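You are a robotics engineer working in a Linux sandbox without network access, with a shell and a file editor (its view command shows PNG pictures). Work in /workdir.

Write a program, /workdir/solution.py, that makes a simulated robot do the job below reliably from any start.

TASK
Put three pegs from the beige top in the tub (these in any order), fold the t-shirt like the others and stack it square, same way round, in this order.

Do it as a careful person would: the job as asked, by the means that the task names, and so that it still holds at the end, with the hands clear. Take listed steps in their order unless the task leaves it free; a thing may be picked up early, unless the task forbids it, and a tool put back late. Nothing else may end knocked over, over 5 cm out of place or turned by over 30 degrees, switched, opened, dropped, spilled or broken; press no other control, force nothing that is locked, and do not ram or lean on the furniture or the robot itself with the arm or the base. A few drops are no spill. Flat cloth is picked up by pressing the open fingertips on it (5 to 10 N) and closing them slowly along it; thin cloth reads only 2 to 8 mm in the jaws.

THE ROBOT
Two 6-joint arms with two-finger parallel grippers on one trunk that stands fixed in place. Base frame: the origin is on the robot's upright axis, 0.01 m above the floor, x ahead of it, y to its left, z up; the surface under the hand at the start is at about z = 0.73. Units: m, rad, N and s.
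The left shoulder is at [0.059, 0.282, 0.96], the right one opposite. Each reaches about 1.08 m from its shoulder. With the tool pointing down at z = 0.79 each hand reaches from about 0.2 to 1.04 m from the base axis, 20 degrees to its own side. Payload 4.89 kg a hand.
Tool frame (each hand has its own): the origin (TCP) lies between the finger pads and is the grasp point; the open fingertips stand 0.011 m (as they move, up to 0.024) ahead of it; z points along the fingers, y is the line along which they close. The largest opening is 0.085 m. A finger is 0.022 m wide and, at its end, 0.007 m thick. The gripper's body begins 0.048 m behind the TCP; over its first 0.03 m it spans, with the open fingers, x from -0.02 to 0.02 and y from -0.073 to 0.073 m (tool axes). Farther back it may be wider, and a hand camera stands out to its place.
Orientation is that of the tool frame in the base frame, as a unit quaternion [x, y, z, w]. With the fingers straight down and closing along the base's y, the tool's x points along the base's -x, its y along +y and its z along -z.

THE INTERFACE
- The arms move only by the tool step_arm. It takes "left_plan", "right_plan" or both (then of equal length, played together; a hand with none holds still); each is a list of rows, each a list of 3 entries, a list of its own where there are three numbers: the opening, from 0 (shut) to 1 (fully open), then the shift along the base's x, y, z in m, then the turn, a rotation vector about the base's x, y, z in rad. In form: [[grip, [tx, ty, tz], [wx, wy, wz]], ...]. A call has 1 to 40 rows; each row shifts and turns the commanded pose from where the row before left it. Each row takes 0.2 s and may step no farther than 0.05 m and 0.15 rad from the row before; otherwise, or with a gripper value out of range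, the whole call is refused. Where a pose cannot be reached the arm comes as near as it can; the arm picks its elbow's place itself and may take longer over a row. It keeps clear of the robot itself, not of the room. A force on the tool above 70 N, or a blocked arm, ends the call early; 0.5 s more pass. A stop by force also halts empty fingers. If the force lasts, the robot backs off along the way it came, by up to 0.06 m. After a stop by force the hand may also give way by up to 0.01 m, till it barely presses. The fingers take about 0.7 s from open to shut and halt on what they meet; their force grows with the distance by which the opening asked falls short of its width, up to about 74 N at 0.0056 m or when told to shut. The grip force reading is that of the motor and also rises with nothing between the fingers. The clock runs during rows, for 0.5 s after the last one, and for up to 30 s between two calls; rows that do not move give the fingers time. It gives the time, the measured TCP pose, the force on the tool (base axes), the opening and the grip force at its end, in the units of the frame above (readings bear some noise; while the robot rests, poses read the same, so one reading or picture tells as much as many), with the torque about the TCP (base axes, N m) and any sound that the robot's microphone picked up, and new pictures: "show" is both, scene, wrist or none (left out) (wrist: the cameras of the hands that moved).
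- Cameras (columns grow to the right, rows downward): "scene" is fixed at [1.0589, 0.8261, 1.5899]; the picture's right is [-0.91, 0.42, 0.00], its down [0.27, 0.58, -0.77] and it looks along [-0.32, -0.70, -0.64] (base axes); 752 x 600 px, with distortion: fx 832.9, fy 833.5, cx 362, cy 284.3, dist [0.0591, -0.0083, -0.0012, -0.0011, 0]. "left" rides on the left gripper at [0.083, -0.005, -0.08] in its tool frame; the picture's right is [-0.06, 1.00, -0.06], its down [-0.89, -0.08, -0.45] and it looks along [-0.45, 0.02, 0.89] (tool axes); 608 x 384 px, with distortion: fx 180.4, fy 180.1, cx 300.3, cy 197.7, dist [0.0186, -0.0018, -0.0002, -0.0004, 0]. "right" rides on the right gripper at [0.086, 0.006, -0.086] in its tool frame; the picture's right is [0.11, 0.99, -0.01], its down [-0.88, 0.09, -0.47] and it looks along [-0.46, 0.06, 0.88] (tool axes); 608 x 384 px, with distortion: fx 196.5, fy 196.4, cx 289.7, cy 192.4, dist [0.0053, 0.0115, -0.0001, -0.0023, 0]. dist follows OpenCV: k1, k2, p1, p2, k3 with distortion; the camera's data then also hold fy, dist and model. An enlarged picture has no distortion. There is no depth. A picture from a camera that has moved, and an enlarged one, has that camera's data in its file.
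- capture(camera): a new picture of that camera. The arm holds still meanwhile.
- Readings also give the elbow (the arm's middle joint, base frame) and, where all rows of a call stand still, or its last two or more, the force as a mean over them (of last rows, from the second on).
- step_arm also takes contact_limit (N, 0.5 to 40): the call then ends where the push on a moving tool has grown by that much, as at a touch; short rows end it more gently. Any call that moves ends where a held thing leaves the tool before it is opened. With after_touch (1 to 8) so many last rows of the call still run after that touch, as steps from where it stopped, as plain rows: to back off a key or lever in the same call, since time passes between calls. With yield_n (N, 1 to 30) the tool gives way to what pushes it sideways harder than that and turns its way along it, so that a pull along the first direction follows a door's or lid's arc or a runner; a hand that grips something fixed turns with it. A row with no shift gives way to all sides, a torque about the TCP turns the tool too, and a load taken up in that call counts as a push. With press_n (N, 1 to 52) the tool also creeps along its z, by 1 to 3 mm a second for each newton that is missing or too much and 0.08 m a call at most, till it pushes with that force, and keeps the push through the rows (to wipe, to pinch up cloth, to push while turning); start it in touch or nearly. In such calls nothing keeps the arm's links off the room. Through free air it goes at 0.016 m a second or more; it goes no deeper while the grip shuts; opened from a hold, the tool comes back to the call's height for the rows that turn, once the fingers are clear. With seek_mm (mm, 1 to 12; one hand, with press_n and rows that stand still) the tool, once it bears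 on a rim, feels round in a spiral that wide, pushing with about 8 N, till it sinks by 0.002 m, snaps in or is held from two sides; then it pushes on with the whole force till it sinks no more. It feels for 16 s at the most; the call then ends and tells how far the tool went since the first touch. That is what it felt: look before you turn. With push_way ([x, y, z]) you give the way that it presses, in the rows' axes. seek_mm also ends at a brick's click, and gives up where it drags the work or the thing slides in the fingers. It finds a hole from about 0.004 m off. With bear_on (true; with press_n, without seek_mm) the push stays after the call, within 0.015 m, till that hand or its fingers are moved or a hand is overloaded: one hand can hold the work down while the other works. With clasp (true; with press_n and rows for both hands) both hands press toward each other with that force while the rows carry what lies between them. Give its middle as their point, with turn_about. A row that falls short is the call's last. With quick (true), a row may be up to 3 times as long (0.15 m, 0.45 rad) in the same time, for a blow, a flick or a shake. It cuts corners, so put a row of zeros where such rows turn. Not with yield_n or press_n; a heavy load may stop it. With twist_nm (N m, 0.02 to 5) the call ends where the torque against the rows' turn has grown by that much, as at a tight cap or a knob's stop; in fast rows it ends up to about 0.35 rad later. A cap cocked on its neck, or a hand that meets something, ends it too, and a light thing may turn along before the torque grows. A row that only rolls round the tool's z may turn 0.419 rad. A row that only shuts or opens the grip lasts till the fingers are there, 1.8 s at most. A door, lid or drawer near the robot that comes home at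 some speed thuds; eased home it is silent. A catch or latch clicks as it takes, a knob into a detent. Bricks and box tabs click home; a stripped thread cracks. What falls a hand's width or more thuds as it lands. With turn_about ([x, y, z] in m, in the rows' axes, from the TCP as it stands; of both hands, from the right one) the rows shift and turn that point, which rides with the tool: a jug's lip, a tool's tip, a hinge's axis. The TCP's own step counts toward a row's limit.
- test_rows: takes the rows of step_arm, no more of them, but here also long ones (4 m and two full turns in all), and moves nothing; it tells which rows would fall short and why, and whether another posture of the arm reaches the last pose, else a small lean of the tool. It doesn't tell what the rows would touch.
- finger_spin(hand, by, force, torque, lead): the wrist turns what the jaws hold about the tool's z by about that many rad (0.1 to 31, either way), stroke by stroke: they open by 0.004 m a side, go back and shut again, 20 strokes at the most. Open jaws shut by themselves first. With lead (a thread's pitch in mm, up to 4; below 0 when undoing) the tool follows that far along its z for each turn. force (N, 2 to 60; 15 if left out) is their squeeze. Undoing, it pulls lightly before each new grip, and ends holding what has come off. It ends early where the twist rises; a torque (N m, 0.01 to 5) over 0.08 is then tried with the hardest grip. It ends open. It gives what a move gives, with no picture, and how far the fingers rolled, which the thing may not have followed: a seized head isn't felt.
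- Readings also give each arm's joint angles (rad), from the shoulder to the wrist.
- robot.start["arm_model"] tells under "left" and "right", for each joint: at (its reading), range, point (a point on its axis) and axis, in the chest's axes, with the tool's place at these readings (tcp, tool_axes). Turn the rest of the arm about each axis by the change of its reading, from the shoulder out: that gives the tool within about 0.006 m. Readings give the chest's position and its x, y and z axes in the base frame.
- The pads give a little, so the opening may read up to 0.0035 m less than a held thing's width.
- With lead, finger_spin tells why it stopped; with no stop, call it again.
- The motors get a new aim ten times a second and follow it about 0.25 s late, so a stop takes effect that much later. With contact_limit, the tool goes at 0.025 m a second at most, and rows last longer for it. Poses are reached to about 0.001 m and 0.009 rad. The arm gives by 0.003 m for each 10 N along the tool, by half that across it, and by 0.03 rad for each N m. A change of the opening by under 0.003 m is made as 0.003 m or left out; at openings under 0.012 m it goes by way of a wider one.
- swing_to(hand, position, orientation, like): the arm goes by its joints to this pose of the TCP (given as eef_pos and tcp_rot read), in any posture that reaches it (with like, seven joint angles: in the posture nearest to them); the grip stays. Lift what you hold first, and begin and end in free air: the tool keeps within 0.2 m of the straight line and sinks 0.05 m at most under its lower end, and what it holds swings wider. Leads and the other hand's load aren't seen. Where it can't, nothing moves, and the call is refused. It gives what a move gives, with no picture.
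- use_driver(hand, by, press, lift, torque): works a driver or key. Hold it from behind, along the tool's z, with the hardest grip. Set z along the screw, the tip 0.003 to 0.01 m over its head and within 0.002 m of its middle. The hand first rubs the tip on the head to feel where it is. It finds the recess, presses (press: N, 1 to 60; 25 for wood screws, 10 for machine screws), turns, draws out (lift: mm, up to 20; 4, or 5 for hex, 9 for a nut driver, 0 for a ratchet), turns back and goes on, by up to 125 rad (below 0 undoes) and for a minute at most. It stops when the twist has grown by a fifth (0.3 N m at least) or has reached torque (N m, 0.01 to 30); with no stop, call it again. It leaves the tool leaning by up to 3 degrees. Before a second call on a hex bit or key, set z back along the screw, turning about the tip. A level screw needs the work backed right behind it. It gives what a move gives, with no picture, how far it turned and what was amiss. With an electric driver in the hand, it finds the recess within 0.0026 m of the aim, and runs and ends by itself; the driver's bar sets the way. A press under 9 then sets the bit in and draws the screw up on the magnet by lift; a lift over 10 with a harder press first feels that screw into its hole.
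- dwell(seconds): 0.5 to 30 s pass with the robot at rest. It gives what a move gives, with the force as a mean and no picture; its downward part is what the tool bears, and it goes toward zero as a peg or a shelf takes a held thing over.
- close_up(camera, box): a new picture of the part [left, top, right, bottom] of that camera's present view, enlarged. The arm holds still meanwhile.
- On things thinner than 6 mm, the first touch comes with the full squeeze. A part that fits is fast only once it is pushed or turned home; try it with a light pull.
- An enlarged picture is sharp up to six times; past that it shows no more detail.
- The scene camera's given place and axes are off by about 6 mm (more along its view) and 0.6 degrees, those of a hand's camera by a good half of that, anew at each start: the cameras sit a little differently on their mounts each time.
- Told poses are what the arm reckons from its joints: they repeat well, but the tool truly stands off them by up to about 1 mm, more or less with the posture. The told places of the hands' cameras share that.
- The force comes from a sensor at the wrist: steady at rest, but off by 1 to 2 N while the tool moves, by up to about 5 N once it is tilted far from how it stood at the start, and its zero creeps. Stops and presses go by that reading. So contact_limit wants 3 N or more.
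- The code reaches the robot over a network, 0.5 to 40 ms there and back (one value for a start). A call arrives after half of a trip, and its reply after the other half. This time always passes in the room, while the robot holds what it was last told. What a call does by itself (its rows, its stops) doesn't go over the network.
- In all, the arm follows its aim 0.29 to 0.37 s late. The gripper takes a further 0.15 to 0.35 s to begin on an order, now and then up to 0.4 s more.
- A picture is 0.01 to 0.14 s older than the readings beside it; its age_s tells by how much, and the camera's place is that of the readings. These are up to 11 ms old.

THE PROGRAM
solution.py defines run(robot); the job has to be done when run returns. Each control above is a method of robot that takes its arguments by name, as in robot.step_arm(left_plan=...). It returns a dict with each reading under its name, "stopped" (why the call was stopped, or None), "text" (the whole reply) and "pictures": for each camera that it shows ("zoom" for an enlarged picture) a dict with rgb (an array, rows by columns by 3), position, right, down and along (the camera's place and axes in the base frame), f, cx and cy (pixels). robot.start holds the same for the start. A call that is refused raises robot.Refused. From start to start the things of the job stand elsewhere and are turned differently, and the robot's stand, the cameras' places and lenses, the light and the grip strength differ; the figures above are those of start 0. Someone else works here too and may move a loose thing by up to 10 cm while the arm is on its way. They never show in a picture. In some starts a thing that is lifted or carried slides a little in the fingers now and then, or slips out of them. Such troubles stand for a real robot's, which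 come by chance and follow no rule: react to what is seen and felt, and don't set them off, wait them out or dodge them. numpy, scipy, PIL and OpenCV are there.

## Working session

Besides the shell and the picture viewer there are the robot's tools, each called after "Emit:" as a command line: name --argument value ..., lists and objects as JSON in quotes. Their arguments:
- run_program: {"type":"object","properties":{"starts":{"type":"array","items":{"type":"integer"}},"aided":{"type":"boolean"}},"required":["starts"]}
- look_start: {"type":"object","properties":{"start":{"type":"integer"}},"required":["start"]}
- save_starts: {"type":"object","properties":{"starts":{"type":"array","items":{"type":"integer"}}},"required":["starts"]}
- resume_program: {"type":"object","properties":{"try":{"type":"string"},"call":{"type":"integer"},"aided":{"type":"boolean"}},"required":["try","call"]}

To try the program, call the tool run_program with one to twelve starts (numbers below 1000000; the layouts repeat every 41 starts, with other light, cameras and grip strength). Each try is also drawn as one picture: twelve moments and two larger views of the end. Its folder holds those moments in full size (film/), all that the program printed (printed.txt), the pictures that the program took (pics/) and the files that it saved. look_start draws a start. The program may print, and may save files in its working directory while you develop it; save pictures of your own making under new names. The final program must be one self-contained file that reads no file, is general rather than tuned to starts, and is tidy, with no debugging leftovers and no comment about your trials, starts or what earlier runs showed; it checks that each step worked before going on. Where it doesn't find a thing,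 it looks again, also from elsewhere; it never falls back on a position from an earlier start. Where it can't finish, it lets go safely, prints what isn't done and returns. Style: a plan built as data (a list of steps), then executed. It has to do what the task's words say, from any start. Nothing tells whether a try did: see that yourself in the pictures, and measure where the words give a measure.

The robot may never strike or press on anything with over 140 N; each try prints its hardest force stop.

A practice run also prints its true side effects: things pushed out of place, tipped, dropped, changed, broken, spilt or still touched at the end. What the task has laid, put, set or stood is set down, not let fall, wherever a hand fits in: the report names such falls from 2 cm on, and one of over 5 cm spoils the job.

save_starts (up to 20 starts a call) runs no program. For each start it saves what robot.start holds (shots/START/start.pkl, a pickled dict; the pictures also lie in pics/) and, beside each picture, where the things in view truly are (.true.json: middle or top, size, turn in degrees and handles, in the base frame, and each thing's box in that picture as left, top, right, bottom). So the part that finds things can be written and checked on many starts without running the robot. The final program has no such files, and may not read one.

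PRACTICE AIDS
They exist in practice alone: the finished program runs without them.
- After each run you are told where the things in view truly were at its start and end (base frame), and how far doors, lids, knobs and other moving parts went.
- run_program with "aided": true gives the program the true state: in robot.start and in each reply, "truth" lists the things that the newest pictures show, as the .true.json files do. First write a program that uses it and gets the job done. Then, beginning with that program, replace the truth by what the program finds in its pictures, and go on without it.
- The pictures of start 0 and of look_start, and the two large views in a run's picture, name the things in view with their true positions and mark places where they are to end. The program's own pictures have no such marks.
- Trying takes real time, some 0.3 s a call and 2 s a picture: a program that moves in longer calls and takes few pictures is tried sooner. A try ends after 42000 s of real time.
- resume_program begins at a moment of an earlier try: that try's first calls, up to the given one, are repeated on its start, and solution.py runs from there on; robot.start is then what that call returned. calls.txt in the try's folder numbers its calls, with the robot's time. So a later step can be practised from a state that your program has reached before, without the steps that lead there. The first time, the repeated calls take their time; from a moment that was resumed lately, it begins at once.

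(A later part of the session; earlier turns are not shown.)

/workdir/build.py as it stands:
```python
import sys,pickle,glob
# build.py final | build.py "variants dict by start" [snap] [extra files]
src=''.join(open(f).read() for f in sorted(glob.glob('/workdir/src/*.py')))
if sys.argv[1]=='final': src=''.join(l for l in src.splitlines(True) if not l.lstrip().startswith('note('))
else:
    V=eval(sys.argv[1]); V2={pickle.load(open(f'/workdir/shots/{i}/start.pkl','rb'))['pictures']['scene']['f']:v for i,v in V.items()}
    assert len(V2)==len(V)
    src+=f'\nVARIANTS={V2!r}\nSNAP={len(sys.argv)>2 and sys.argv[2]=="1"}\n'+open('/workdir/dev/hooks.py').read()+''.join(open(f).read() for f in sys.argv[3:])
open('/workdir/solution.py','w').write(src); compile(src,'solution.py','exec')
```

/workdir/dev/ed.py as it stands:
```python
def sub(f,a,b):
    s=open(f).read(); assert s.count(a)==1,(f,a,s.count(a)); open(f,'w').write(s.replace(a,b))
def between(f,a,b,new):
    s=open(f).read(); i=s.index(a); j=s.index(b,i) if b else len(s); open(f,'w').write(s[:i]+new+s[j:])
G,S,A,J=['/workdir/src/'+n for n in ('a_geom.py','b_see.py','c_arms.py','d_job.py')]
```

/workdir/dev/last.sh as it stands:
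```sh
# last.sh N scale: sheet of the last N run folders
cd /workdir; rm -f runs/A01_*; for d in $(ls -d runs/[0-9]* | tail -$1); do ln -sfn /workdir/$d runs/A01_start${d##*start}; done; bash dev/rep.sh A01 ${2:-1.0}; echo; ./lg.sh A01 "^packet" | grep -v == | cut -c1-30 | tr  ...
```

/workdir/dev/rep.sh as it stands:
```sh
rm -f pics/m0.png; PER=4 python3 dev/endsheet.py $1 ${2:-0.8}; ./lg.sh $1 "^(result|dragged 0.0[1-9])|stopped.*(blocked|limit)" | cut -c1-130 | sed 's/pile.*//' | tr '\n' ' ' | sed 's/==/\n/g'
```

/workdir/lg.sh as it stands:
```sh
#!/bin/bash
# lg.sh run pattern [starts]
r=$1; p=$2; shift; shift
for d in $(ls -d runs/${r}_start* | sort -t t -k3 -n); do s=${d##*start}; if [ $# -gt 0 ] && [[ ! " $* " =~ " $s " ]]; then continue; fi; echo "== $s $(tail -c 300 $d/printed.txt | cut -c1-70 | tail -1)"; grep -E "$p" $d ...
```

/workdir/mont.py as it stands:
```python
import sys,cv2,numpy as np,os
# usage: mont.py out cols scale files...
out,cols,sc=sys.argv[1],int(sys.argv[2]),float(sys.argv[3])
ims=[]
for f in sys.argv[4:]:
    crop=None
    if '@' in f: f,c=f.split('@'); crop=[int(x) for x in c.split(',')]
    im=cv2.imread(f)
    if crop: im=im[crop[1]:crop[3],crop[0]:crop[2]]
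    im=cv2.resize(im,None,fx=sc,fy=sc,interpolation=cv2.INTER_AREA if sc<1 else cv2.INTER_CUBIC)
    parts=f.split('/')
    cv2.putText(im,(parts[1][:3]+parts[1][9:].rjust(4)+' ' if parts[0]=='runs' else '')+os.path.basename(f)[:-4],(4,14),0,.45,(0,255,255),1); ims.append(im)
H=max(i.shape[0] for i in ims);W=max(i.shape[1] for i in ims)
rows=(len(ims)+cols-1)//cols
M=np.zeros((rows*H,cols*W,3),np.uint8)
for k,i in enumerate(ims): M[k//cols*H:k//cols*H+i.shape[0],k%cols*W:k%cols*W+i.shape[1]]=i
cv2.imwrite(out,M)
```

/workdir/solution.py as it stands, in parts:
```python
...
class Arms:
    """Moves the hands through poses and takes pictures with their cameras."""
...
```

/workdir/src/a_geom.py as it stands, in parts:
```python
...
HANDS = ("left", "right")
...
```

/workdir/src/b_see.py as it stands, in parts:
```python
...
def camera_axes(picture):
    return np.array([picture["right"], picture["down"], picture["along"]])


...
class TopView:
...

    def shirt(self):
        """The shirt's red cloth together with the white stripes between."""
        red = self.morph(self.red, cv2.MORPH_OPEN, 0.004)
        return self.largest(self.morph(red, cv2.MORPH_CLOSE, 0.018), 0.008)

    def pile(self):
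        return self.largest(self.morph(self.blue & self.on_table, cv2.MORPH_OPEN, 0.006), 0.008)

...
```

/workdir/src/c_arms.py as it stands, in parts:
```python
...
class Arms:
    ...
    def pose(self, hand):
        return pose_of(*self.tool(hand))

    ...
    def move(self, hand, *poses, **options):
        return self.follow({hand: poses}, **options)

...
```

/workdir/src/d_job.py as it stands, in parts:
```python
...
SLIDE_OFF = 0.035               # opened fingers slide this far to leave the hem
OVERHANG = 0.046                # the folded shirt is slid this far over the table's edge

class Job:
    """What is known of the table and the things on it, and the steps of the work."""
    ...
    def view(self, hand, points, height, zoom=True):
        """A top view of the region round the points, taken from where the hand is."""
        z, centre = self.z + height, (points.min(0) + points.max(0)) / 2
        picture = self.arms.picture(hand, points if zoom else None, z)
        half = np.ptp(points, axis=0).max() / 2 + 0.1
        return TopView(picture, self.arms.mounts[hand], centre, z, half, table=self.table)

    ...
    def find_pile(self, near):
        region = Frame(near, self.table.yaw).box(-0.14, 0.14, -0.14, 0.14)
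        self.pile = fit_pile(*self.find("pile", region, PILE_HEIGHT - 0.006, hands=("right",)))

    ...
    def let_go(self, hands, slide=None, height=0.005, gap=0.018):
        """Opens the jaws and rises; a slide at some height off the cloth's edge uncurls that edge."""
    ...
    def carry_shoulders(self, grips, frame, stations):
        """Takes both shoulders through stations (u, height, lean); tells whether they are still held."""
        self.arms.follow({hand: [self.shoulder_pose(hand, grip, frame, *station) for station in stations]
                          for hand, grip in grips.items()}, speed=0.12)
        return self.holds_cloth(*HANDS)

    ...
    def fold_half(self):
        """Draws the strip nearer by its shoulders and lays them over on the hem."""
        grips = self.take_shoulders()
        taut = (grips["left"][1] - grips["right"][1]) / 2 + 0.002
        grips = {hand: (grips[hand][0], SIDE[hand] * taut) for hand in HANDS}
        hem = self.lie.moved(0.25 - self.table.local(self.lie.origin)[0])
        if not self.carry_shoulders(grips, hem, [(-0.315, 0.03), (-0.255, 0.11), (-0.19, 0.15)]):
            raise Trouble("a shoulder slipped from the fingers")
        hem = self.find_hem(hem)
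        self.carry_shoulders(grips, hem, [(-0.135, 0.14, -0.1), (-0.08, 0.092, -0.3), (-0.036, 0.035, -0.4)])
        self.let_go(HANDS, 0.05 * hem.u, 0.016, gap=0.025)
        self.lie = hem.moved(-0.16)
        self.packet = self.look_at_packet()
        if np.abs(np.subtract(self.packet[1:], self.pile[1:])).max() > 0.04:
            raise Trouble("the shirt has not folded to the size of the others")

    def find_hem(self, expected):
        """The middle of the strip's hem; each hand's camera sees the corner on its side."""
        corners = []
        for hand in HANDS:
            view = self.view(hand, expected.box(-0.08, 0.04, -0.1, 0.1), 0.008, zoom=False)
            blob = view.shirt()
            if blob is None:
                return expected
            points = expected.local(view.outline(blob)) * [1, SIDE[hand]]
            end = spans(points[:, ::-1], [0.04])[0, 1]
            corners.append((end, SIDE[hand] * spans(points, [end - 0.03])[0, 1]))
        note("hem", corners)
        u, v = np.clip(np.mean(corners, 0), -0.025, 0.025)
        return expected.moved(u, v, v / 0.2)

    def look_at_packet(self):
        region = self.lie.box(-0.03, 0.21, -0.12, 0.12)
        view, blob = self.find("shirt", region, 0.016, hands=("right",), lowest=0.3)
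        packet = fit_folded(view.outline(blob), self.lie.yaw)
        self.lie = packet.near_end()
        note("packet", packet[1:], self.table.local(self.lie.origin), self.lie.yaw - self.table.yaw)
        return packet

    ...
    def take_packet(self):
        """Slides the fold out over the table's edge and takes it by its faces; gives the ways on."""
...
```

View /workdir/pics/m0.png

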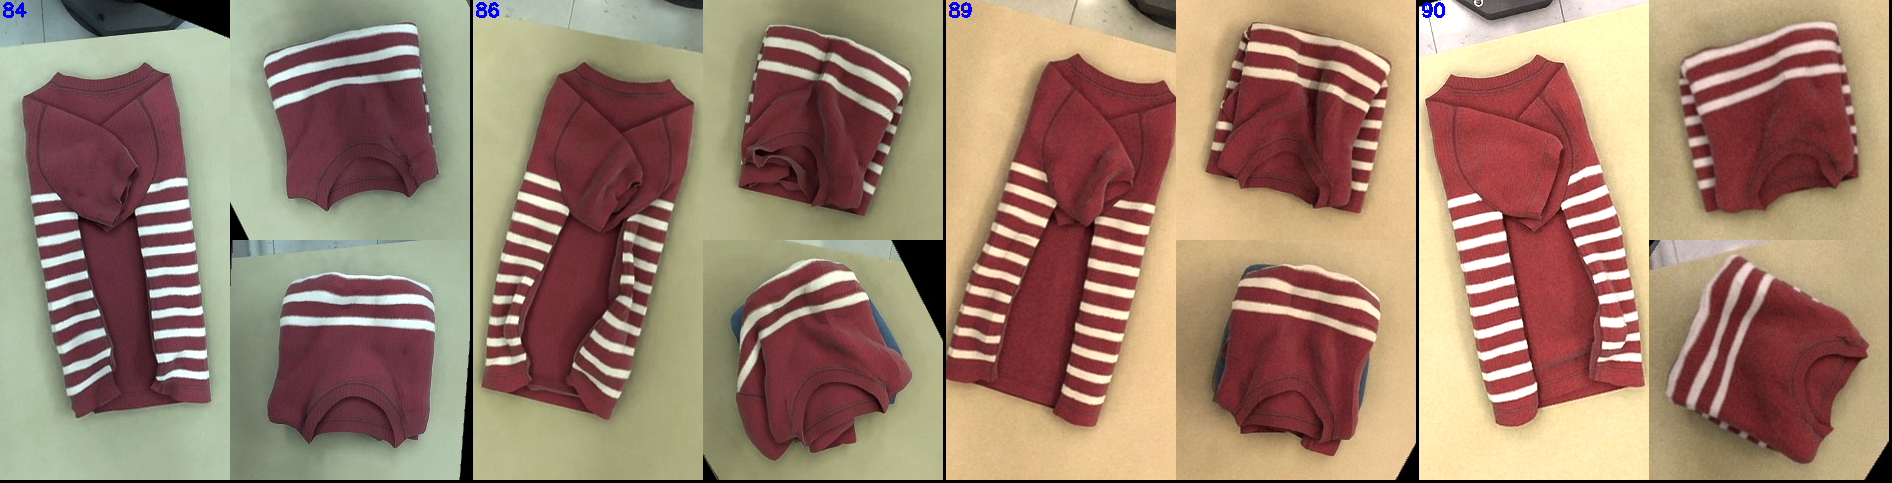

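```bash
cd /workdir; for d in runs/034_start{90,89,86,84} runs/03[5-9]* runs/04*; do echo -n "$d "; grep -E "^(hem \[|packet|grips)" $d/log.txt | head -3 | tr -d '()' | tr '\n' ' ' | cut -c1-220; echo; done; cat dev/fin.py
```

```text
runs/034_start90 grips {'left': 5.8827e-05, 0.0586, 'right': 0.0018, -0.0632} hem [-0.0066, 0.0612, -0.0170, -0.0948] packet 0.1759, 0.1612 [ 0.0820 -0.0060] -0.1130 

runs/034_start89 grips {'left': 0.0, 0.0567, 'right': 0.0004, -0.0594} hem [-0.0097, 0.0986, 0.0014, -0.0642] packet 0.1697, 0.1556 [0.0869 0.0533] 0.0315 

runs/034_start86 grips {'left': 0.0016, 0.0608, 'right': 0.0067, -0.0600} hem [-0.0077, 0.0688, 0.0020, -0.0738] packet 0.1648, 0.1472 [0.0872 0.0380] -0.1259 

runs/034_start84 grips {'left': 0.0, 0.0633, 'right': 0.0058, -0.0619} hem [-0.0111, 0.0810, 0.0002, -0.0559] packet 0.1805, 0.1479 [ 0.0876 -0.0023] 0.1526 

runs/035_start90 grips {'left': 0.0010, 0.0587, 'right': 0.0026, -0.0631} hem [-0.0066, 0.0632, -0.0162, -0.0948] packet 0.1828, 0.1621 [ 0.0733 -0.0033] -0.1011 

runs/036_start89 grips {'left': 0.0, 0.0570, 'right': 0.0, -0.0588} hem [-0.0094, 0.0977, 0.0014, -0.0654] packet 0.1760, 0.1545 [0.0846 0.0559] -0.0222 

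runs/037_start86 grips {'left': 0.0016, 0.0606, 'right': 0.0064, -0.0597} hem [-0.0063, 0.0735, 0.0052, -0.0683] packet 0.1699, 0.1464 [0.0864 0.0459] -0.1512 

runs/038_start90 grips {'left': 5.2858e-05, 0.0587, 'right': 0.0018, -0.0634} hem [-0.0158, 0.0766, -0.0056, -0.0805] packet 0.1686, 0.1646 [ 0.0931 -0.0029] -0.0396 

runs/039_start89 grips {'left': 0.0, 0.0566, 'right': 0.0004, -0.0591} hem [-0.0069, 0.0970, 0.0036, -0.0668] packet 0.1768, 0.1574 [0.1037 0.0561] -0.0316 

runs/040_start86 grips {'left': 0.0024, 0.0609, 'right': 0.0057, -0.0602} hem [-0.0046, 0.0829, 0.0054, -0.0590] packet 0.1675, 0.1497 [0.1020 0.0494] -0.1261 

runs/041_start84 grips {'left': 0.0, 0.0634, 'right': 0.0050, -0.0619} hem [-0.0040, 0.0748, -0.0039, -0.0643] packet 0.1689, 0.1503 [0.1040 0.0023] 0.0985 

runs/042_start90 grips {'left': 0.0010, 0.0588, 'right': 0.0026, -0.0632} hem [-0.0107, 0.0713, -0.0117, -0.0855] packet 0.1703, 0.1634 [ 0.0809 -0.0020] -0.0741 

runs/043_start89 grips {'left': 0.0, 0.0570, 'right': 0.0, -0.0593} hem [-0.0107, 0.0999, 0.0011, -0.0633] packet 0.1631, 0.1577 [0.0884 0.0532] 0.0356 

runs/044_start86 grips {'left': 0.0019, 0.0605, 'right': 0.0058, -0.0599} hem [-0.0069, 0.0775, 0.0030, -0.0639] packet 0.1680, 0.1449 [0.0796 0.0411] -0.0705 

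runs/045_start84 grips {'left': 0.0, 0.0633, 'right': 0.0050, -0.0619} hem [-0.0040, 0.0769, -0.0049, -0.0632] packet 0.1644, 0.1489 [0.0923 0.0033] 0.0715 

import sys,glob,pickle,numpy as np
for d in sorted(glob.glob(f'runs/{sys.argv[1]}_*'),key=lambda d:int(d.split('start')[1].split('_')[0])):
    f=sorted(glob.glob(d+'/v*check_stack.pkl'))
    if not f: continue
    x=pickle.load(open(f[-1],'rb')); t=x['truth']
    if not t: continue
    t=t['things'] if isinstance(t,dict) else t
    if len(sys.argv)>2: print(t); break
    s=[a for a in t if a['name']=='striped t-shirt'][0]; b=[a for a in t if 'blue' in a['name']]
    o,y=x['pile']; R=np.array([[np.cos(y),np.sin(y)],[-np.sin(y),np.cos(y)]])
    loc=lambda P:np.round(1000*np.column_stack([(np.atleast_2d(P)[:,:2]-o)@R.T,np.atleast_2d(P)[:,2]-x['z0']])).astype(int).tolist()
    print(d.split('start')[1],'c',*loc(s['centre']),'size',s.get('size'),'hem',*loc(s['own_corners'][:2]),'cuffs',*loc(s['own_corners'][2:]),'neck',*loc(s['neck']),'top',round(1000*(s['top_z']-x['z0'])),'blue',b and loc(b[0]['centre']))
```

```bash
cd /workdir && python3 - <<'E'
exec(open('dev/ed.py').read())
between(J,"        hem = self.find_hem(hem)\n","        self.let_go(HANDS, 0.05 * hem.u","""        for stations in ([(-0.14, 0.115, -0.1), (-0.085, 0.07, -0.3), (-0.035, 0.06, -0.4)],
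                         [(-0.03, 0.06, -0.4)], [(-0.034, 0.035, -0.4)]):
            hem = self.find_hem(hem)
            self.carry_shoulders(grips, hem, stations)
""")
sub(J,"""            blob = view.shirt()
            if blob is None:
                return expected""","""            blob = view.shirt(least_area=0.002)
            if blob is None:
                return expected""")
sub(S,"def shirt(self):","def shirt(self, least_area=0.008):")
sub(S,"cv2.MORPH_CLOSE, 0.018), 0.008)","cv2.MORPH_CLOSE, 0.018), least_area)")
E
python3 rs.py 034 fold_half "{'all':{}}" 0
```

```text
034_start100 142; 034_start8 181; 034_start83 167; 034_start84 140; 034_start86 163; 034_start89 144; 034_start90 147; 034_start91 166; 034_start92 134; 034_start94 160; 
```

Emit:
resume_program --try "034_start89" --call 144

```text
start 89: the program ran to its end; ended at 348 s after 47 calls; force stops 0; side effects: none; picture: runs/046_start89/film.png
truly, at the start (base frame, m): peg middle [0.665, -0.095, 0.738], turned -92.0 degrees; shirt tub top [0.874, -0.063, 0.738], turned -97.0 degrees; peg middle [0.731, -0.144, 0.738], turned -146.0 degrees; peg middle [0.774, -0.003, 0.738], turned -115.0 degrees; striped t-shirt middle [0.79, -0.341, 0.736], its own corners (two of the hem, then the upper outer ends) [[0.633, -0.178, 0.736], [0.588, -0.443, 0.738], [0.842, -0.562, 0.737], [0.911, -0.149, 0.737]], the middle of its top edge [0.949, -0.367, 0.735], 100% lying open; folded blue t-shirt middle [0.711, -0.661, 0.763]; folded green t-shirt middle [0.716, -0.667, 0.743]; tub middle [0.874, -0.063, 0.749], turned -97.0 degrees
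truly, at the end (base frame, m): peg middle [0.899, -0.064, 0.742], turned -97.0 degrees; shirt tub top [0.874, -0.063, 0.738], turned -97.0 degrees; peg middle [0.879, -0.062, 0.742], turned -97.0 degrees; peg middle [0.853, -0.059, 0.742], turned -97.0 degrees; striped t-shirt middle [0.706, -0.658, 0.788], its own corners (two of the hem, then the upper outer ends) [[0.815, -0.647, 0.788], [0.805, -0.691, 0.785], [0.72, -0.615, 0.783], [0.692, -0.705, 0.789]], the middle of its top edge [0.775, -0.671, 0.797], 26% lying open
The shirt is stacked, its edges within 17 mm of the pile's.
```

Emit:
resume_program --try "034_start86" --call 163

```text
start 86: the program ran to its end; ended at 379 s after 42 calls; force stops 0; side effects: none; picture: runs/047_start86/film.png
truly, at the start (base frame, m): peg middle [0.778, -0.106, 0.741], turned -124.0 degrees; shirt tub top [0.91, -0.012, 0.74], turned -104.0 degrees; peg middle [0.726, -0.025, 0.741], turned -90.0 degrees; peg middle [0.803, 0.015, 0.741], turned -74.0 degrees; striped t-shirt middle [0.829, -0.284, 0.741], its own corners (two of the hem, then the upper outer ends) [[0.661, -0.148, 0.738], [0.645, -0.417, 0.741], [0.941, -0.431, 0.737], [0.937, -0.096, 0.739]], the middle of its top edge [0.927, -0.251, 0.747], 90% lying open; folded blue t-shirt middle [0.683, -0.616, 0.765]; folded green t-shirt middle [0.691, -0.618, 0.745]
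truly, at the end (base frame, m): peg middle [0.938, -0.017, 0.745], turned -102.0 degrees; shirt tub top [0.912, -0.012, 0.74], turned -104.0 degrees; peg middle [0.917, -0.011, 0.745], turned -104.0 degrees; peg middle [0.893, -0.003, 0.745], turned -103.0 degrees; striped t-shirt middle [0.678, -0.622, 0.789], its own corners (two of the hem, then the upper outer ends) [[0.742, -0.551, 0.802], [0.797, -0.62, 0.773], [0.695, -0.633, 0.785], [0.684, -0.649, 0.791]], the middle of its top edge [0.745, -0.6, 0.796], 26% lying open; folded blue t-shirt middle [0.683, -0.616, 0.764]; folded green t-shirt middle [0.691, -0.618, 0.745]
The shirt is stacked, its edges within 11 mm of the pile's.
```

```bash
cd /workdir && bash dev/last.sh 2; echo; for d in $(ls -d runs/[0-9]* | tail -2); do grep -E "^(hem \[|packet|SHORT)" $d/log.txt | tr -d '()'; done; cp pics/m0.png pics/m1.png; rm pics/m0.png; python3 mont.py pics/m2.png 6 0.7 $(for d in $(ls -d runs/[0-9]* | tail -2); do ls $d/v*fold_half.jpg | tail -7 | head -6; done)
```

```text
 86 The shirt is stacked, its edges within 11 mm of the  result [0.182 0.144] [ 2. 11.  5. -4.] -0.02  
 89 The shirt is stacked, its edges within 17 mm of the  result [0.192 0.138] [ 4. 17. -3. -6.] 0.03  
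packet ((0.1753), (0.1502)) [0 packet ((0.1714), (0.1499)) [- packet ((0.1701), (0.1556)) [0 packet ((0.1658), (0.1568)) [- 
hem [-0.0078, 0.1040, 0.0055, -0.0577]
hem [0.0403, 0.0924, -0.0101, -0.0770]
hem [0.0546, 0.0877, -0.0081, -0.0800]
packet 0.1701, 0.1556 [0.1366 0.0662 ] 0.0476
packet 0.1658, 0.1568 [-0.0385  0.0562] 0.0668
hem [-0.0020, 0.0548, -0.0012, -0.0840]
hem [0.0353, 0.0637, -0.0443, -0.0811]
hem [0.0369, 0.0722, -0.0338, -0.0765]
packet 0.1753, 0.1502 [0.1032 0.0402] -0.2923
packet 0.1714, 0.1499 [-0.0344  0.0816] -0.2978
```

View /workdir/pics/m1.png

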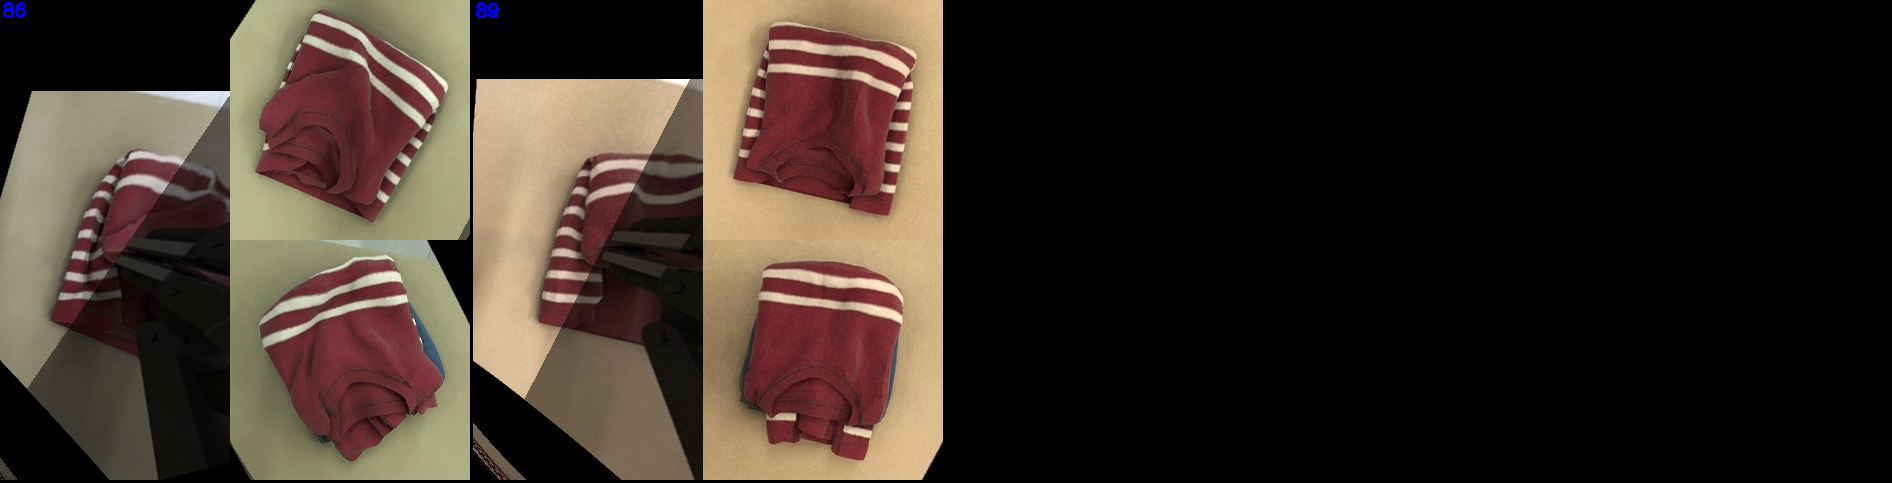

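View /workdir/pics/m2.png

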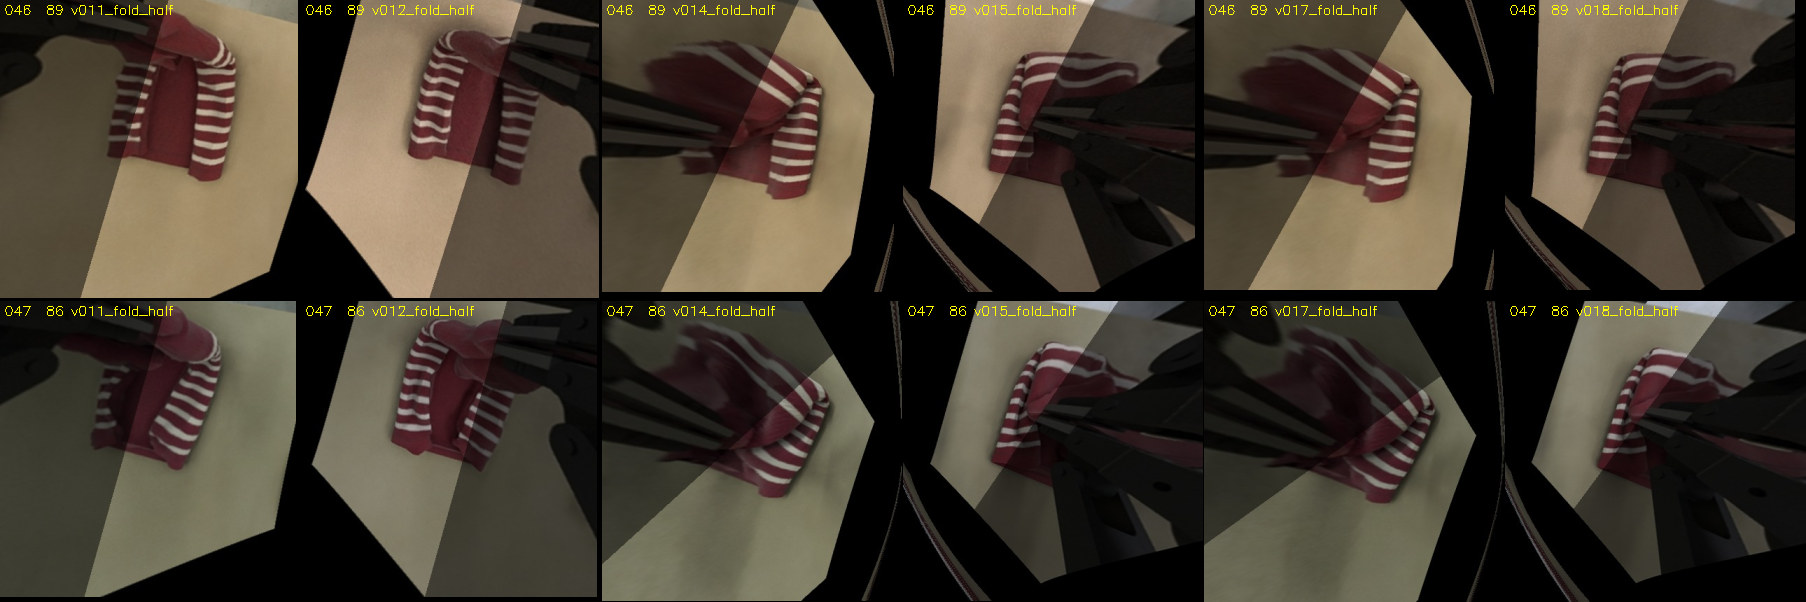

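```bash
cd /workdir && python3 - <<'E'
exec(open('dev/ed.py').read())
between(J,"        for stations in ([(-0.14, 0.115","        self.let_go(HANDS, 0.05 * hem.u","""        hem = self.find_hem(hem)
        self.carry_shoulders(grips, hem, [(-0.14, 0.12, -0.1), (-0.09, 0.07, -0.3), (-0.038, 0.035, -0.4)])
""")
sub(J,"(-0.255, 0.11), (-0.19, 0.15)]","(-0.255, 0.11), (-0.175, 0.175)]")
sub(J,"view.shirt(least_area=0.002)","view.shirt()")
sub(S,"def shirt(self, least_area=0.008):","def shirt(self):")
sub(S,"cv2.MORPH_CLOSE, 0.018), least_area)","cv2.MORPH_CLOSE, 0.018), 0.008)")
E
python3 rs.py 034 fold_half "{'all':{}}" 0
```

```text
034_start100 142; 034_start8 181; 034_start83 167; 034_start84 140; 034_start86 163; 034_start89 144; 034_start90 147; 034_start91 166; 034_start92 134; 034_start94 160; 
```

Emit:
resume_program --try "034_start89" --call 144

```text
start 89: the program ran to its end; ended at 347 s after 37 calls; force stops 0; side effects: none; picture: runs/048_start89/film.png
truly, at the start (base frame, m): peg middle [0.665, -0.095, 0.738], turned -92.0 degrees; shirt tub top [0.874, -0.063, 0.738], turned -97.0 degrees; peg middle [0.731, -0.144, 0.738], turned -146.0 degrees; peg middle [0.774, -0.003, 0.738], turned -115.0 degrees; striped t-shirt middle [0.79, -0.341, 0.736], its own corners (two of the hem, then the upper outer ends) [[0.633, -0.178, 0.736], [0.588, -0.443, 0.738], [0.842, -0.562, 0.737], [0.911, -0.149, 0.737]], the middle of its top edge [0.949, -0.367, 0.735], 100% lying open; folded blue t-shirt middle [0.711, -0.661, 0.763]; folded green t-shirt middle [0.716, -0.667, 0.743]; tub middle [0.874, -0.063, 0.749], turned -97.0 degrees
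truly, at the end (base frame, m): peg middle [0.899, -0.064, 0.742], turned -97.0 degrees; shirt tub top [0.874, -0.063, 0.738], turned -97.0 degrees; peg middle [0.879, -0.062, 0.742], turned -97.0 degrees; peg middle [0.853, -0.059, 0.742], turned -97.0 degrees; striped t-shirt middle [0.701, -0.659, 0.788], its own corners (two of the hem, then the upper outer ends) [[0.812, -0.657, 0.788], [0.8, -0.705, 0.786], [0.703, -0.62, 0.781], [0.686, -0.705, 0.788]], the middle of its top edge [0.77, -0.667, 0.801], 25% lying open
The shirt is stacked, its edges within 17 mm of the pile's.
```

Emit:
resume_program --try "034_start86" --call 163

```text
start 86: the program ran to its end; ended at 379 s after 36 calls; force stops 0; side effects: none; picture: runs/049_start86/film.png
truly, at the start (base frame, m): peg middle [0.778, -0.106, 0.741], turned -124.0 degrees; shirt tub top [0.91, -0.012, 0.74], turned -104.0 degrees; peg middle [0.726, -0.025, 0.741], turned -90.0 degrees; peg middle [0.803, 0.015, 0.741], turned -74.0 degrees; striped t-shirt middle [0.829, -0.284, 0.741], its own corners (two of the hem, then the upper outer ends) [[0.661, -0.148, 0.738], [0.645, -0.417, 0.741], [0.941, -0.431, 0.737], [0.937, -0.096, 0.739]], the middle of its top edge [0.927, -0.251, 0.747], 90% lying open; folded blue t-shirt middle [0.683, -0.616, 0.765]; folded green t-shirt middle [0.691, -0.618, 0.745]
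truly, at the end (base frame, m): peg middle [0.938, -0.017, 0.745], turned -102.0 degrees; shirt tub top [0.912, -0.012, 0.74], turned -104.0 degrees; peg middle [0.917, -0.011, 0.745], turned -104.0 degrees; peg middle [0.893, -0.003, 0.745], turned -103.0 degrees; striped t-shirt middle [0.676, -0.617, 0.789], its own corners (two of the hem, then the upper outer ends) [[0.742, -0.553, 0.805], [0.79, -0.605, 0.78], [0.691, -0.633, 0.785], [0.685, -0.604, 0.789]], the middle of its top edge [0.745, -0.6, 0.804], 25% lying open; folded blue t-shirt middle [0.683, -0.616, 0.764]; folded green t-shirt middle [0.691, -0.618, 0.745]
The shirt is stacked, its edges within 12 mm of the pile's.
```

Emit:
resume_program --try "034_start90" --call 147

```text
start 90: the program ran to its end; ended at 372 s after 38 calls; force stops 0; side effects: none; picture: runs/050_start90/film.png
truly, at the start (base frame, m): peg middle [0.672, 0.221, 0.755], turned -74.0 degrees; shirt tub top [0.817, 0.378, 0.754], turned -71.0 degrees; peg middle [0.714, 0.409, 0.755], turned -82.0 degrees; peg middle [0.744, 0.278, 0.755], turned -116.0 degrees; striped t-shirt middle [0.88, 0.078, 0.753], its own corners (two of the hem, then the upper outer ends) [[0.667, 0.154, 0.751], [0.749, -0.103, 0.754], [1.03, -0.089, 0.752], [0.866, 0.228, 0.779]], the middle of its top edge [1.031, 0.133, 0.751], 100% lying open; tub middle [0.817, 0.378, 0.766], turned -71.0 degrees
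truly, at the end (base frame, m): peg middle [0.845, 0.379, 0.759], turned -72.0 degrees; shirt tub top [0.818, 0.375, 0.754], turned -71.0 degrees; peg middle [0.824, 0.373, 0.759], turned -71.0 degrees; peg middle [0.8, 0.365, 0.759], turned -71.0 degrees; striped t-shirt middle [0.882, -0.273, 0.807], its own corners (two of the hem, then the upper outer ends) [[0.883, -0.175, 0.795], [0.966, -0.218, 0.793], [0.891, -0.247, 0.802], [0.912, -0.293, 0.812]], the middle of its top edge [0.91, -0.202, 0.812], 25% lying open
The shirt is stacked, its edges within 6 mm of the pile's.
```

```bash
cd /workdir && bash dev/last.sh 3; echo; for d in $(ls -d runs/[0-9]* | tail -3); do grep -E "^(hem \[|packet|SHORT)" $d/log.txt | tr -d '()'; done
```

```text
 86 The shirt is stacked, its edges within 12 mm of the  result [0.189 0.136] [ 7. 12.  0. -4.] -0.08  
 89 The shirt is stacked, its edges within 17 mm of the  result [0.196 0.136] [10. 17. -2. -7.] 0.01  
 90 The shirt is stacked, its edges within 6 mm of the  result [0.174 0.154] [-0.  6.  5.  2.] 0.01  
packet ((0.1771), (0.1484)) [0 packet ((0.1723), (0.1468)) [- packet ((0.1735), (0.1550)) [0 packet ((0.1678), (0.1562)) [- packet ((0.1769), (0.1626)) [  packet ((0.1712), (0.1623)) [- 
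hem [-0.0079, 0.0979, 0.0006, -0.0667]
packet 0.1735, 0.1550 [0.0922 0.0576] -0.0166
packet 0.1678, 0.1562 [-0.0391  0.0597] -0.0157
hem [-0.0032, 0.0556, -0.0044, -0.0828]
packet 0.1771, 0.1484 [0.0825 0.0382] -0.2077
packet 0.1723, 0.1468 [-0.0351  0.0640] -0.2420
hem [-0.0088, 0.0626, -0.0174, -0.0945]
packet 0.1769, 0.1626 [ 0.0771 -0.0071] -0.1115
packet 0.1712, 0.1623 [-0.0390  0.0061] -0.1052
```

View /workdir/pics/m0.png

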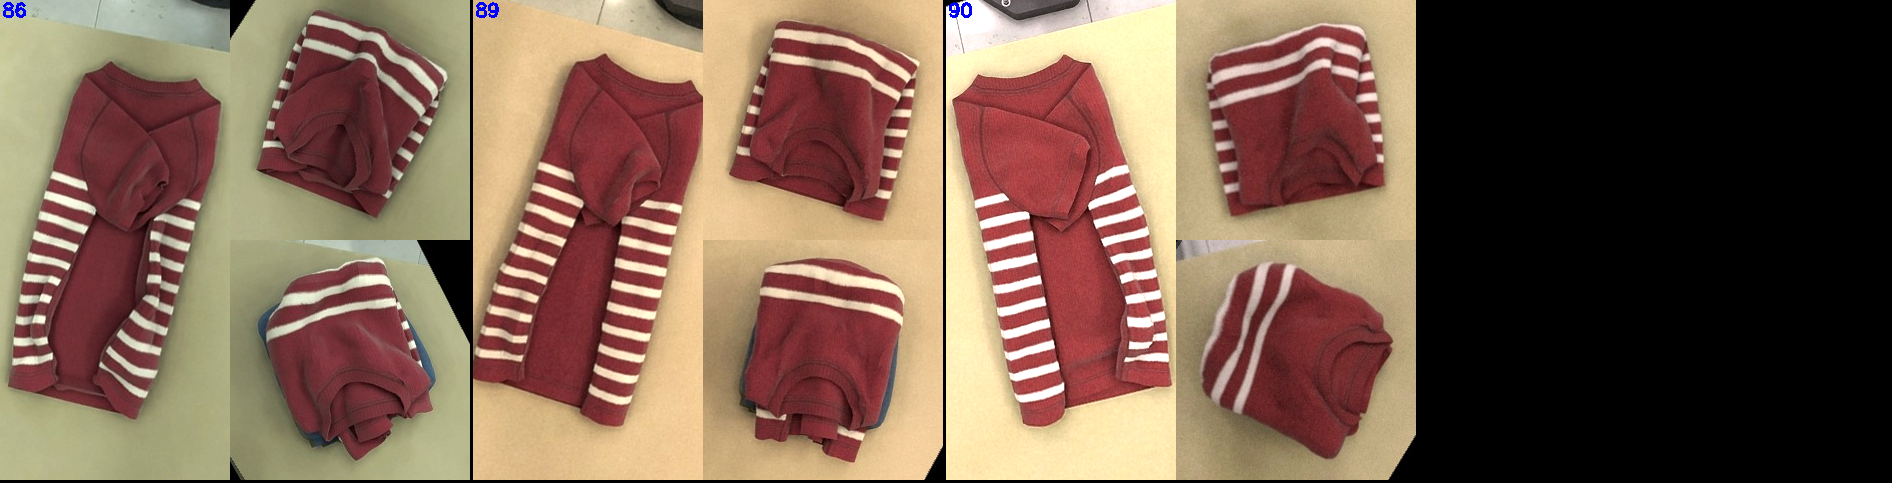

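```bash
cd /workdir && cp old/src_034/d_job.py src/d_job.py && wc -l runs/044_start86/calls.txt && grep -E "^\[|choice" runs/044_start86/log.txt | cut -c1-110 | sed -n 10,32p; sed -n '160,166p;178,184p' runs/044_start86/calls.txt; cat runs/044_start86/pics/000_scene.json runs/034_start86/pics/000_scene.json | tr -d '\n '; ./lg.sh 034 choice | grep choice | tr '\n' ' '; ls dev
```

```text
199 runs/044_start86/calls.txt
[15] fold_half/let_go t=323.9 w=143 | l [0.8872, -0.2053, 0.8423] F[-0.2, -0.1, 1.7] g0.0253 0.1 | r [0.8698, 
[16] fold_half/look_at_packet/find/look t=328.3 w=146 | l [0.4999, 0.4591, 1.0828] F[-0.6, 0.4, 0.0] g0.0253 0
[17] fold_half/look_at_packet/find/look t=330.3 w=147 | r [0.7976, -0.2017, 1.0619] F[0.2, 0.1, -0.6] g0.0253 
[19] stack/find_pile/find/look t=332.8 w=150 | r [0.674, -0.5536, 1.1178] F[0.8, 0.9, -0.1] g0.0253 0.0 
[21] stack/take_packet/slide t=336.6 w=153 | r [0.7814, -0.2566, 0.8043] F[0.6, 0.2, 0.0] g0.0709 0.1 
[22] stack/take_packet/slide t=339.3 w=170 | r [0.7823, -0.2564, 0.7662] F[0.7, 0.0, 2.0] g0.0709 1.3 stopped 
[23] stack/take_packet/slide t=342.7 w=197 | r [0.6603, -0.225, 0.8255] F[0.7, 0.6, -0.6] g0.0709 0.0 
[24] stack/take_packet/look_at_packet/find/look t=344.7 w=198 | r [0.7339, -0.2277, 1.0647] F[0.6, 1.3, -0.4] 
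choice ((0.0), 0.12, 1.1) 0.0367
[27] stack/take_packet t=350.8 w=203 | r [0.549, -0.199, 0.7512] F[2.1, -1.0, -0.8] g0.0851 0.2 
[28] stack/take_packet t=352.4 w=203 | r [0.6007, -0.2117, 0.7539] F[1.7, -0.8, 0.1] g0.0851 0.0 
[29] stack/take_packet t=354.2 w=218 | r [0.6007, -0.2117, 0.754] F[1.9, -0.7, 0.1] g0.0036 77.1 
[30] stack t=359.2 w=268 | r [0.7723, -0.5714, 0.9793] F[0.8, -0.3, -1.1] g0.0036 76.8 
[31] stack t=363.6 w=324 | r [0.6309, -0.6433, 0.8147] F[1.4, 0.8, 0.2] g0.0032 76.1 
[32] stack t=365.2 w=339 | r [0.631, -0.6433, 0.8216] F[0.6, -0.5, -1.5] g0.0503 0.1 
[33] stack t=368.4 w=349 | r [0.6026, -0.6568, 0.9435] F[0.4, -1.2, -1.2] g0.0503 0.1 
[34] check_stack/find/look t=369.8 w=350 | r [0.7124, -0.6769, 1.034] F[-0.4, 0.0, -0.3] g0.0503 0.1 
[36] stand_clear t=373.3 w=353 | r [0.4994, -0.4006, 1.083] F[0.5, -0.1, -0.8] g0.0503 0.1 
160 294.5 s step_arm
161 296.1 s step_arm
162 300.3 s step_arm
163 300.4 s close_up
164 300.4 s capture
165 300.4 s capture
166 301.5 s step_arm
178 323.9 s step_arm
179 328.3 s step_arm
180 330.3 s step_arm
181 330.3 s close_up
182 332.8 s step_arm
183 332.8 s close_up
184 336.6 s step_arm
{"position":[1.1683,0.2168,1.4381],"right":[-0.545,0.8384,0.0],"down":[0.6359,0.4134,-0.6518],"along":[-0.5465,-0.3552,-0.7584],"f":694.0,"cx":382.1,"cy":310.1,"fy":693.5,"dist":[0.0396,-0.0015,-0.0005,0.0004,0],"model":"radial","age_s":0.103}choice ((0.0), 0.12, 1.3) 0.0358 choice ((0.0), 0.12, 0.44) 0.0412 choice ((-0.15), 0.12, 0.44) 0.0386 choice ((0.0), 0.12, 1.1) 0.0372 choice ((-0.3), 0.12, 0.44) 0.0386 choice ((-0.4499), 0.12, 0.8) 0.0373 choice ((-0.3), 0.12, 0.44) 0.0401 choice ((0.0), 0.12, 0.44) 0.0409 choice ((-0.15), 0.12, 0.44) 0.0391 choice ((0.0), 0.12, 0.44) 0.0404 common.py
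e1.py
e2.py
e3.py
ed.py
endsheet.py
fin.py
fronts.py
hemf.py
hooks.py
joints.py
last.sh
lib0.py
moved.py
offl.py
p95.py
piles.py
probe_wall.py
rel.py
relsheet.sh
rep.sh
side.py
sides.py
t_see.py
tmp.py
tops.py
tubs.py
vis.py
vp99.pycat: runs/044_start86/pics/000_scene.json: No such file or directory
```

```bash
cd /workdir && cat > dev/stepstack.py <<'E'

def _shot(j, tag):
    r = j.arms.robot
    if not hasattr(j, 'sc'): j.sc = r.capture(camera='scene')['pictures']['scene']
    p = j.sc; ray = camera_axes(p) @ (j.arms.pose('right')[:3] - [0, 0, .05] - p['position'])
    c = np.array([p['cx'], p['cy']]) + p['f'] * ray[:2] / ray[2]; h = p['f'] * .17 / ray[2]
    c = np.clip(c, h, np.array([752, 600]) - h - 1)
    z = r.close_up(camera='scene', box=[int(x) for x in (*(c - h), *(c + h))])['pictures']['zoom']
    cv2.imwrite(f's{r.n:03d}_{tag}.jpg', z['rgb'][:, :, ::-1])
    cv2.imwrite(f'w{r.n:03d}_{tag}.jpg', r.capture(camera='right')['pictures']['right']['rgb'][:, :, ::-1])
def _stack(self):
    self.find_pile(self.pile.frame.origin)
    lift, lay, leave = self.take_packet()
    _shot(self, 'take')
    for p in [lift[0], (lift[0] + lift[1]) / 2, *lift[1:]]: self.arms.move("right", p, speed=0.14); _shot(self, 'lift')
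    for p in lay: self.arms.move("right", p, speed=0.08); _shot(self, 'lay')
    self.arms.move("right", leave[0], speed=0.008, gap=0.05)
    self.arms.move("right", *leave[1:], speed=0.08)
PLAN = [(n, _stack if s is Job.stack else s) for n, s in PLAN]
E
ln -sfn /workdir/runs/034_start86 runs/B01_start86; X=dev/stepstack.py python3 rs.py B01 stack "{'all':{}}" 0; rm runs/B01_*
```

```text
B01_start86 179; 
```

Emit:
resume_program --try "044_start86" --call 181

```text
start 86: the program ran to its end; ended at 379 s after 48 calls; force stops 0; side effects: none; picture: runs/051_start86/film.png
truly, at the start (base frame, m): peg middle [0.778, -0.106, 0.741], turned -124.0 degrees; shirt tub top [0.91, -0.012, 0.74], turned -104.0 degrees; peg middle [0.726, -0.025, 0.741], turned -90.0 degrees; peg middle [0.803, 0.015, 0.741], turned -74.0 degrees; striped t-shirt middle [0.829, -0.284, 0.741], its own corners (two of the hem, then the upper outer ends) [[0.661, -0.148, 0.738], [0.645, -0.417, 0.741], [0.941, -0.431, 0.737], [0.937, -0.096, 0.739]], the middle of its top edge [0.927, -0.251, 0.747], 90% lying open; folded blue t-shirt middle [0.683, -0.616, 0.765]; folded green t-shirt middle [0.691, -0.618, 0.745]
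truly, at the end (base frame, m): peg middle [0.938, -0.017, 0.745], turned -102.0 degrees; shirt tub top [0.912, -0.012, 0.74], turned -104.0 degrees; peg middle [0.917, -0.011, 0.745], turned -104.0 degrees; peg middle [0.893, -0.003, 0.745], turned -103.0 degrees; striped t-shirt middle [0.677, -0.618, 0.791], its own corners (two of the hem, then the upper outer ends) [[0.735, -0.575, 0.795], [0.773, -0.61, 0.794], [0.709, -0.623, 0.787], [0.677, -0.575, 0.783]], the middle of its top edge [0.745, -0.585, 0.804], 24% lying open; folded blue t-shirt middle [0.683, -0.616, 0.764]; folded green t-shirt middle [0.691, -0.618, 0.745]
The shirt is stacked, its edges within 5 mm of the pile's.
```

```bash
cd /workdir && rm -f pics/m0.png; d=$(ls -d runs/[0-9]* | tail -1); python3 mont.py pics/m0.png 6 0.5 $d/s0*.jpg $d/v*check*.jpg
```

```text
(no output)
```

View /workdir/pics/m0.png

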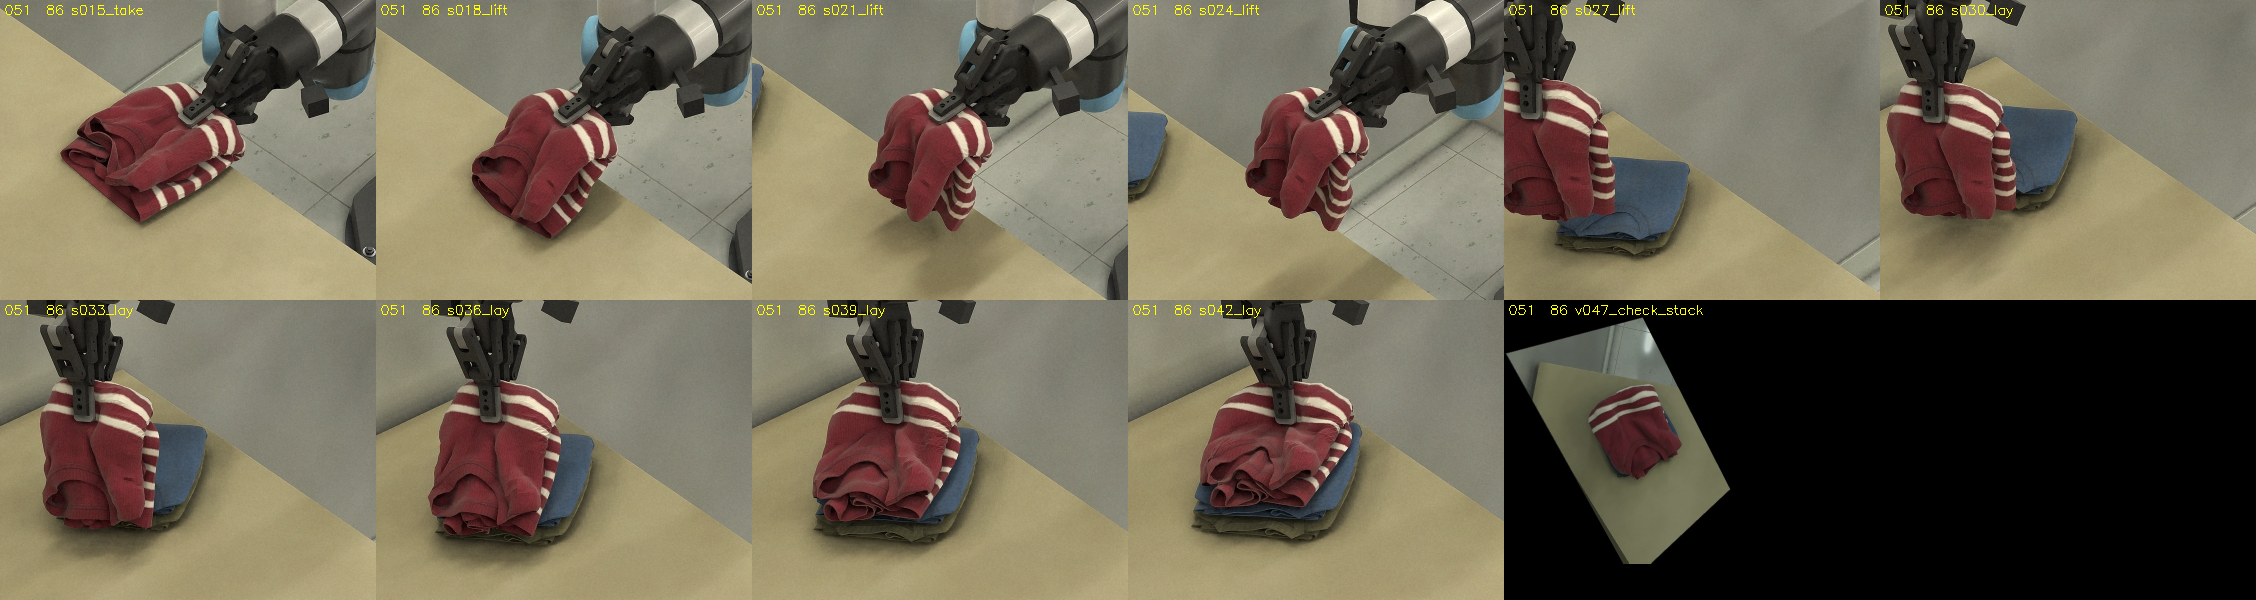

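```bash
cd /workdir && sed -i 's/^OVERHANG = 0.046/OVERHANG = 0.057/' src/d_job.py && cat > dev/takeshot.py <<'E'

_sj = Arms.set_jaws
def _sj2(self, hands, gap):
    r = self.robot
    if gap == 0: cv2.imwrite(f'w{r.n:03d}.jpg', r.capture(camera='right')['pictures']['right']['rgb'][:, :, ::-1])
    _sj(self, hands, gap)
Arms.set_jaws = _sj2
_hc = Job.holds_cloth
def _hc2(self, *h):
    r = self.arms.robot; cv2.imwrite(f'w{r.n:03d}.jpg', r.capture(camera='right')['pictures']['right']['rgb'][:, :, ::-1]); return _hc(self, *h)
Job.holds_cloth = _hc2
def _pk(j): j.packet = j.look_at_packet()
PLAN.insert(1, ('pk', _pk))
E
for s in 86 90 89; do ln -sfn /workdir/runs/034_start$s runs/B01_start$s; done; X=dev/takeshot.py python3 rs.py B01 stack "{'all':{}}" 0; rm runs/B01_*; grep -o "ST={[0-9.]*\|}, [0-9.]*: {" solution.py
```

```text
B01_start86 179; B01_start89 160; B01_start90 163; ST={332.1
}, 299.3: {
}, 316.6: {
```

Emit:
resume_program --try "044_start86" --call 181 --aided true

```text
start 86: the program ran to its end; ended at 379 s after 25 calls; force stops 0; side effects: none; picture: runs/052_start86/film.png
truly, at the start (base frame, m): peg middle [0.778, -0.106, 0.741], turned -124.0 degrees; shirt tub top [0.91, -0.012, 0.74], turned -104.0 degrees; peg middle [0.726, -0.025, 0.741], turned -90.0 degrees; peg middle [0.803, 0.015, 0.741], turned -74.0 degrees; striped t-shirt middle [0.829, -0.284, 0.741], its own corners (two of the hem, then the upper outer ends) [[0.661, -0.148, 0.738], [0.645, -0.417, 0.741], [0.941, -0.431, 0.737], [0.937, -0.096, 0.739]], the middle of its top edge [0.927, -0.251, 0.747], 90% lying open; folded blue t-shirt middle [0.683, -0.616, 0.765]; folded green t-shirt middle [0.691, -0.618, 0.745]
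truly, at the end (base frame, m): peg middle [0.938, -0.017, 0.745], turned -102.0 degrees; shirt tub top [0.912, -0.012, 0.74], turned -104.0 degrees; peg middle [0.917, -0.011, 0.745], turned -104.0 degrees; peg middle [0.893, -0.003, 0.745], turned -103.0 degrees; striped t-shirt middle [0.682, -0.618, 0.791], its own corners (two of the hem, then the upper outer ends) [[0.739, -0.58, 0.784], [0.77, -0.61, 0.808], [0.712, -0.621, 0.788], [0.683, -0.578, 0.783]], the middle of its top edge [0.746, -0.588, 0.793], 23% lying open; folded blue t-shirt middle [0.683, -0.616, 0.764]; folded green t-shirt middle [0.691, -0.618, 0.745]
The shirt is stacked, its edges within 8 mm of the pile's.
```

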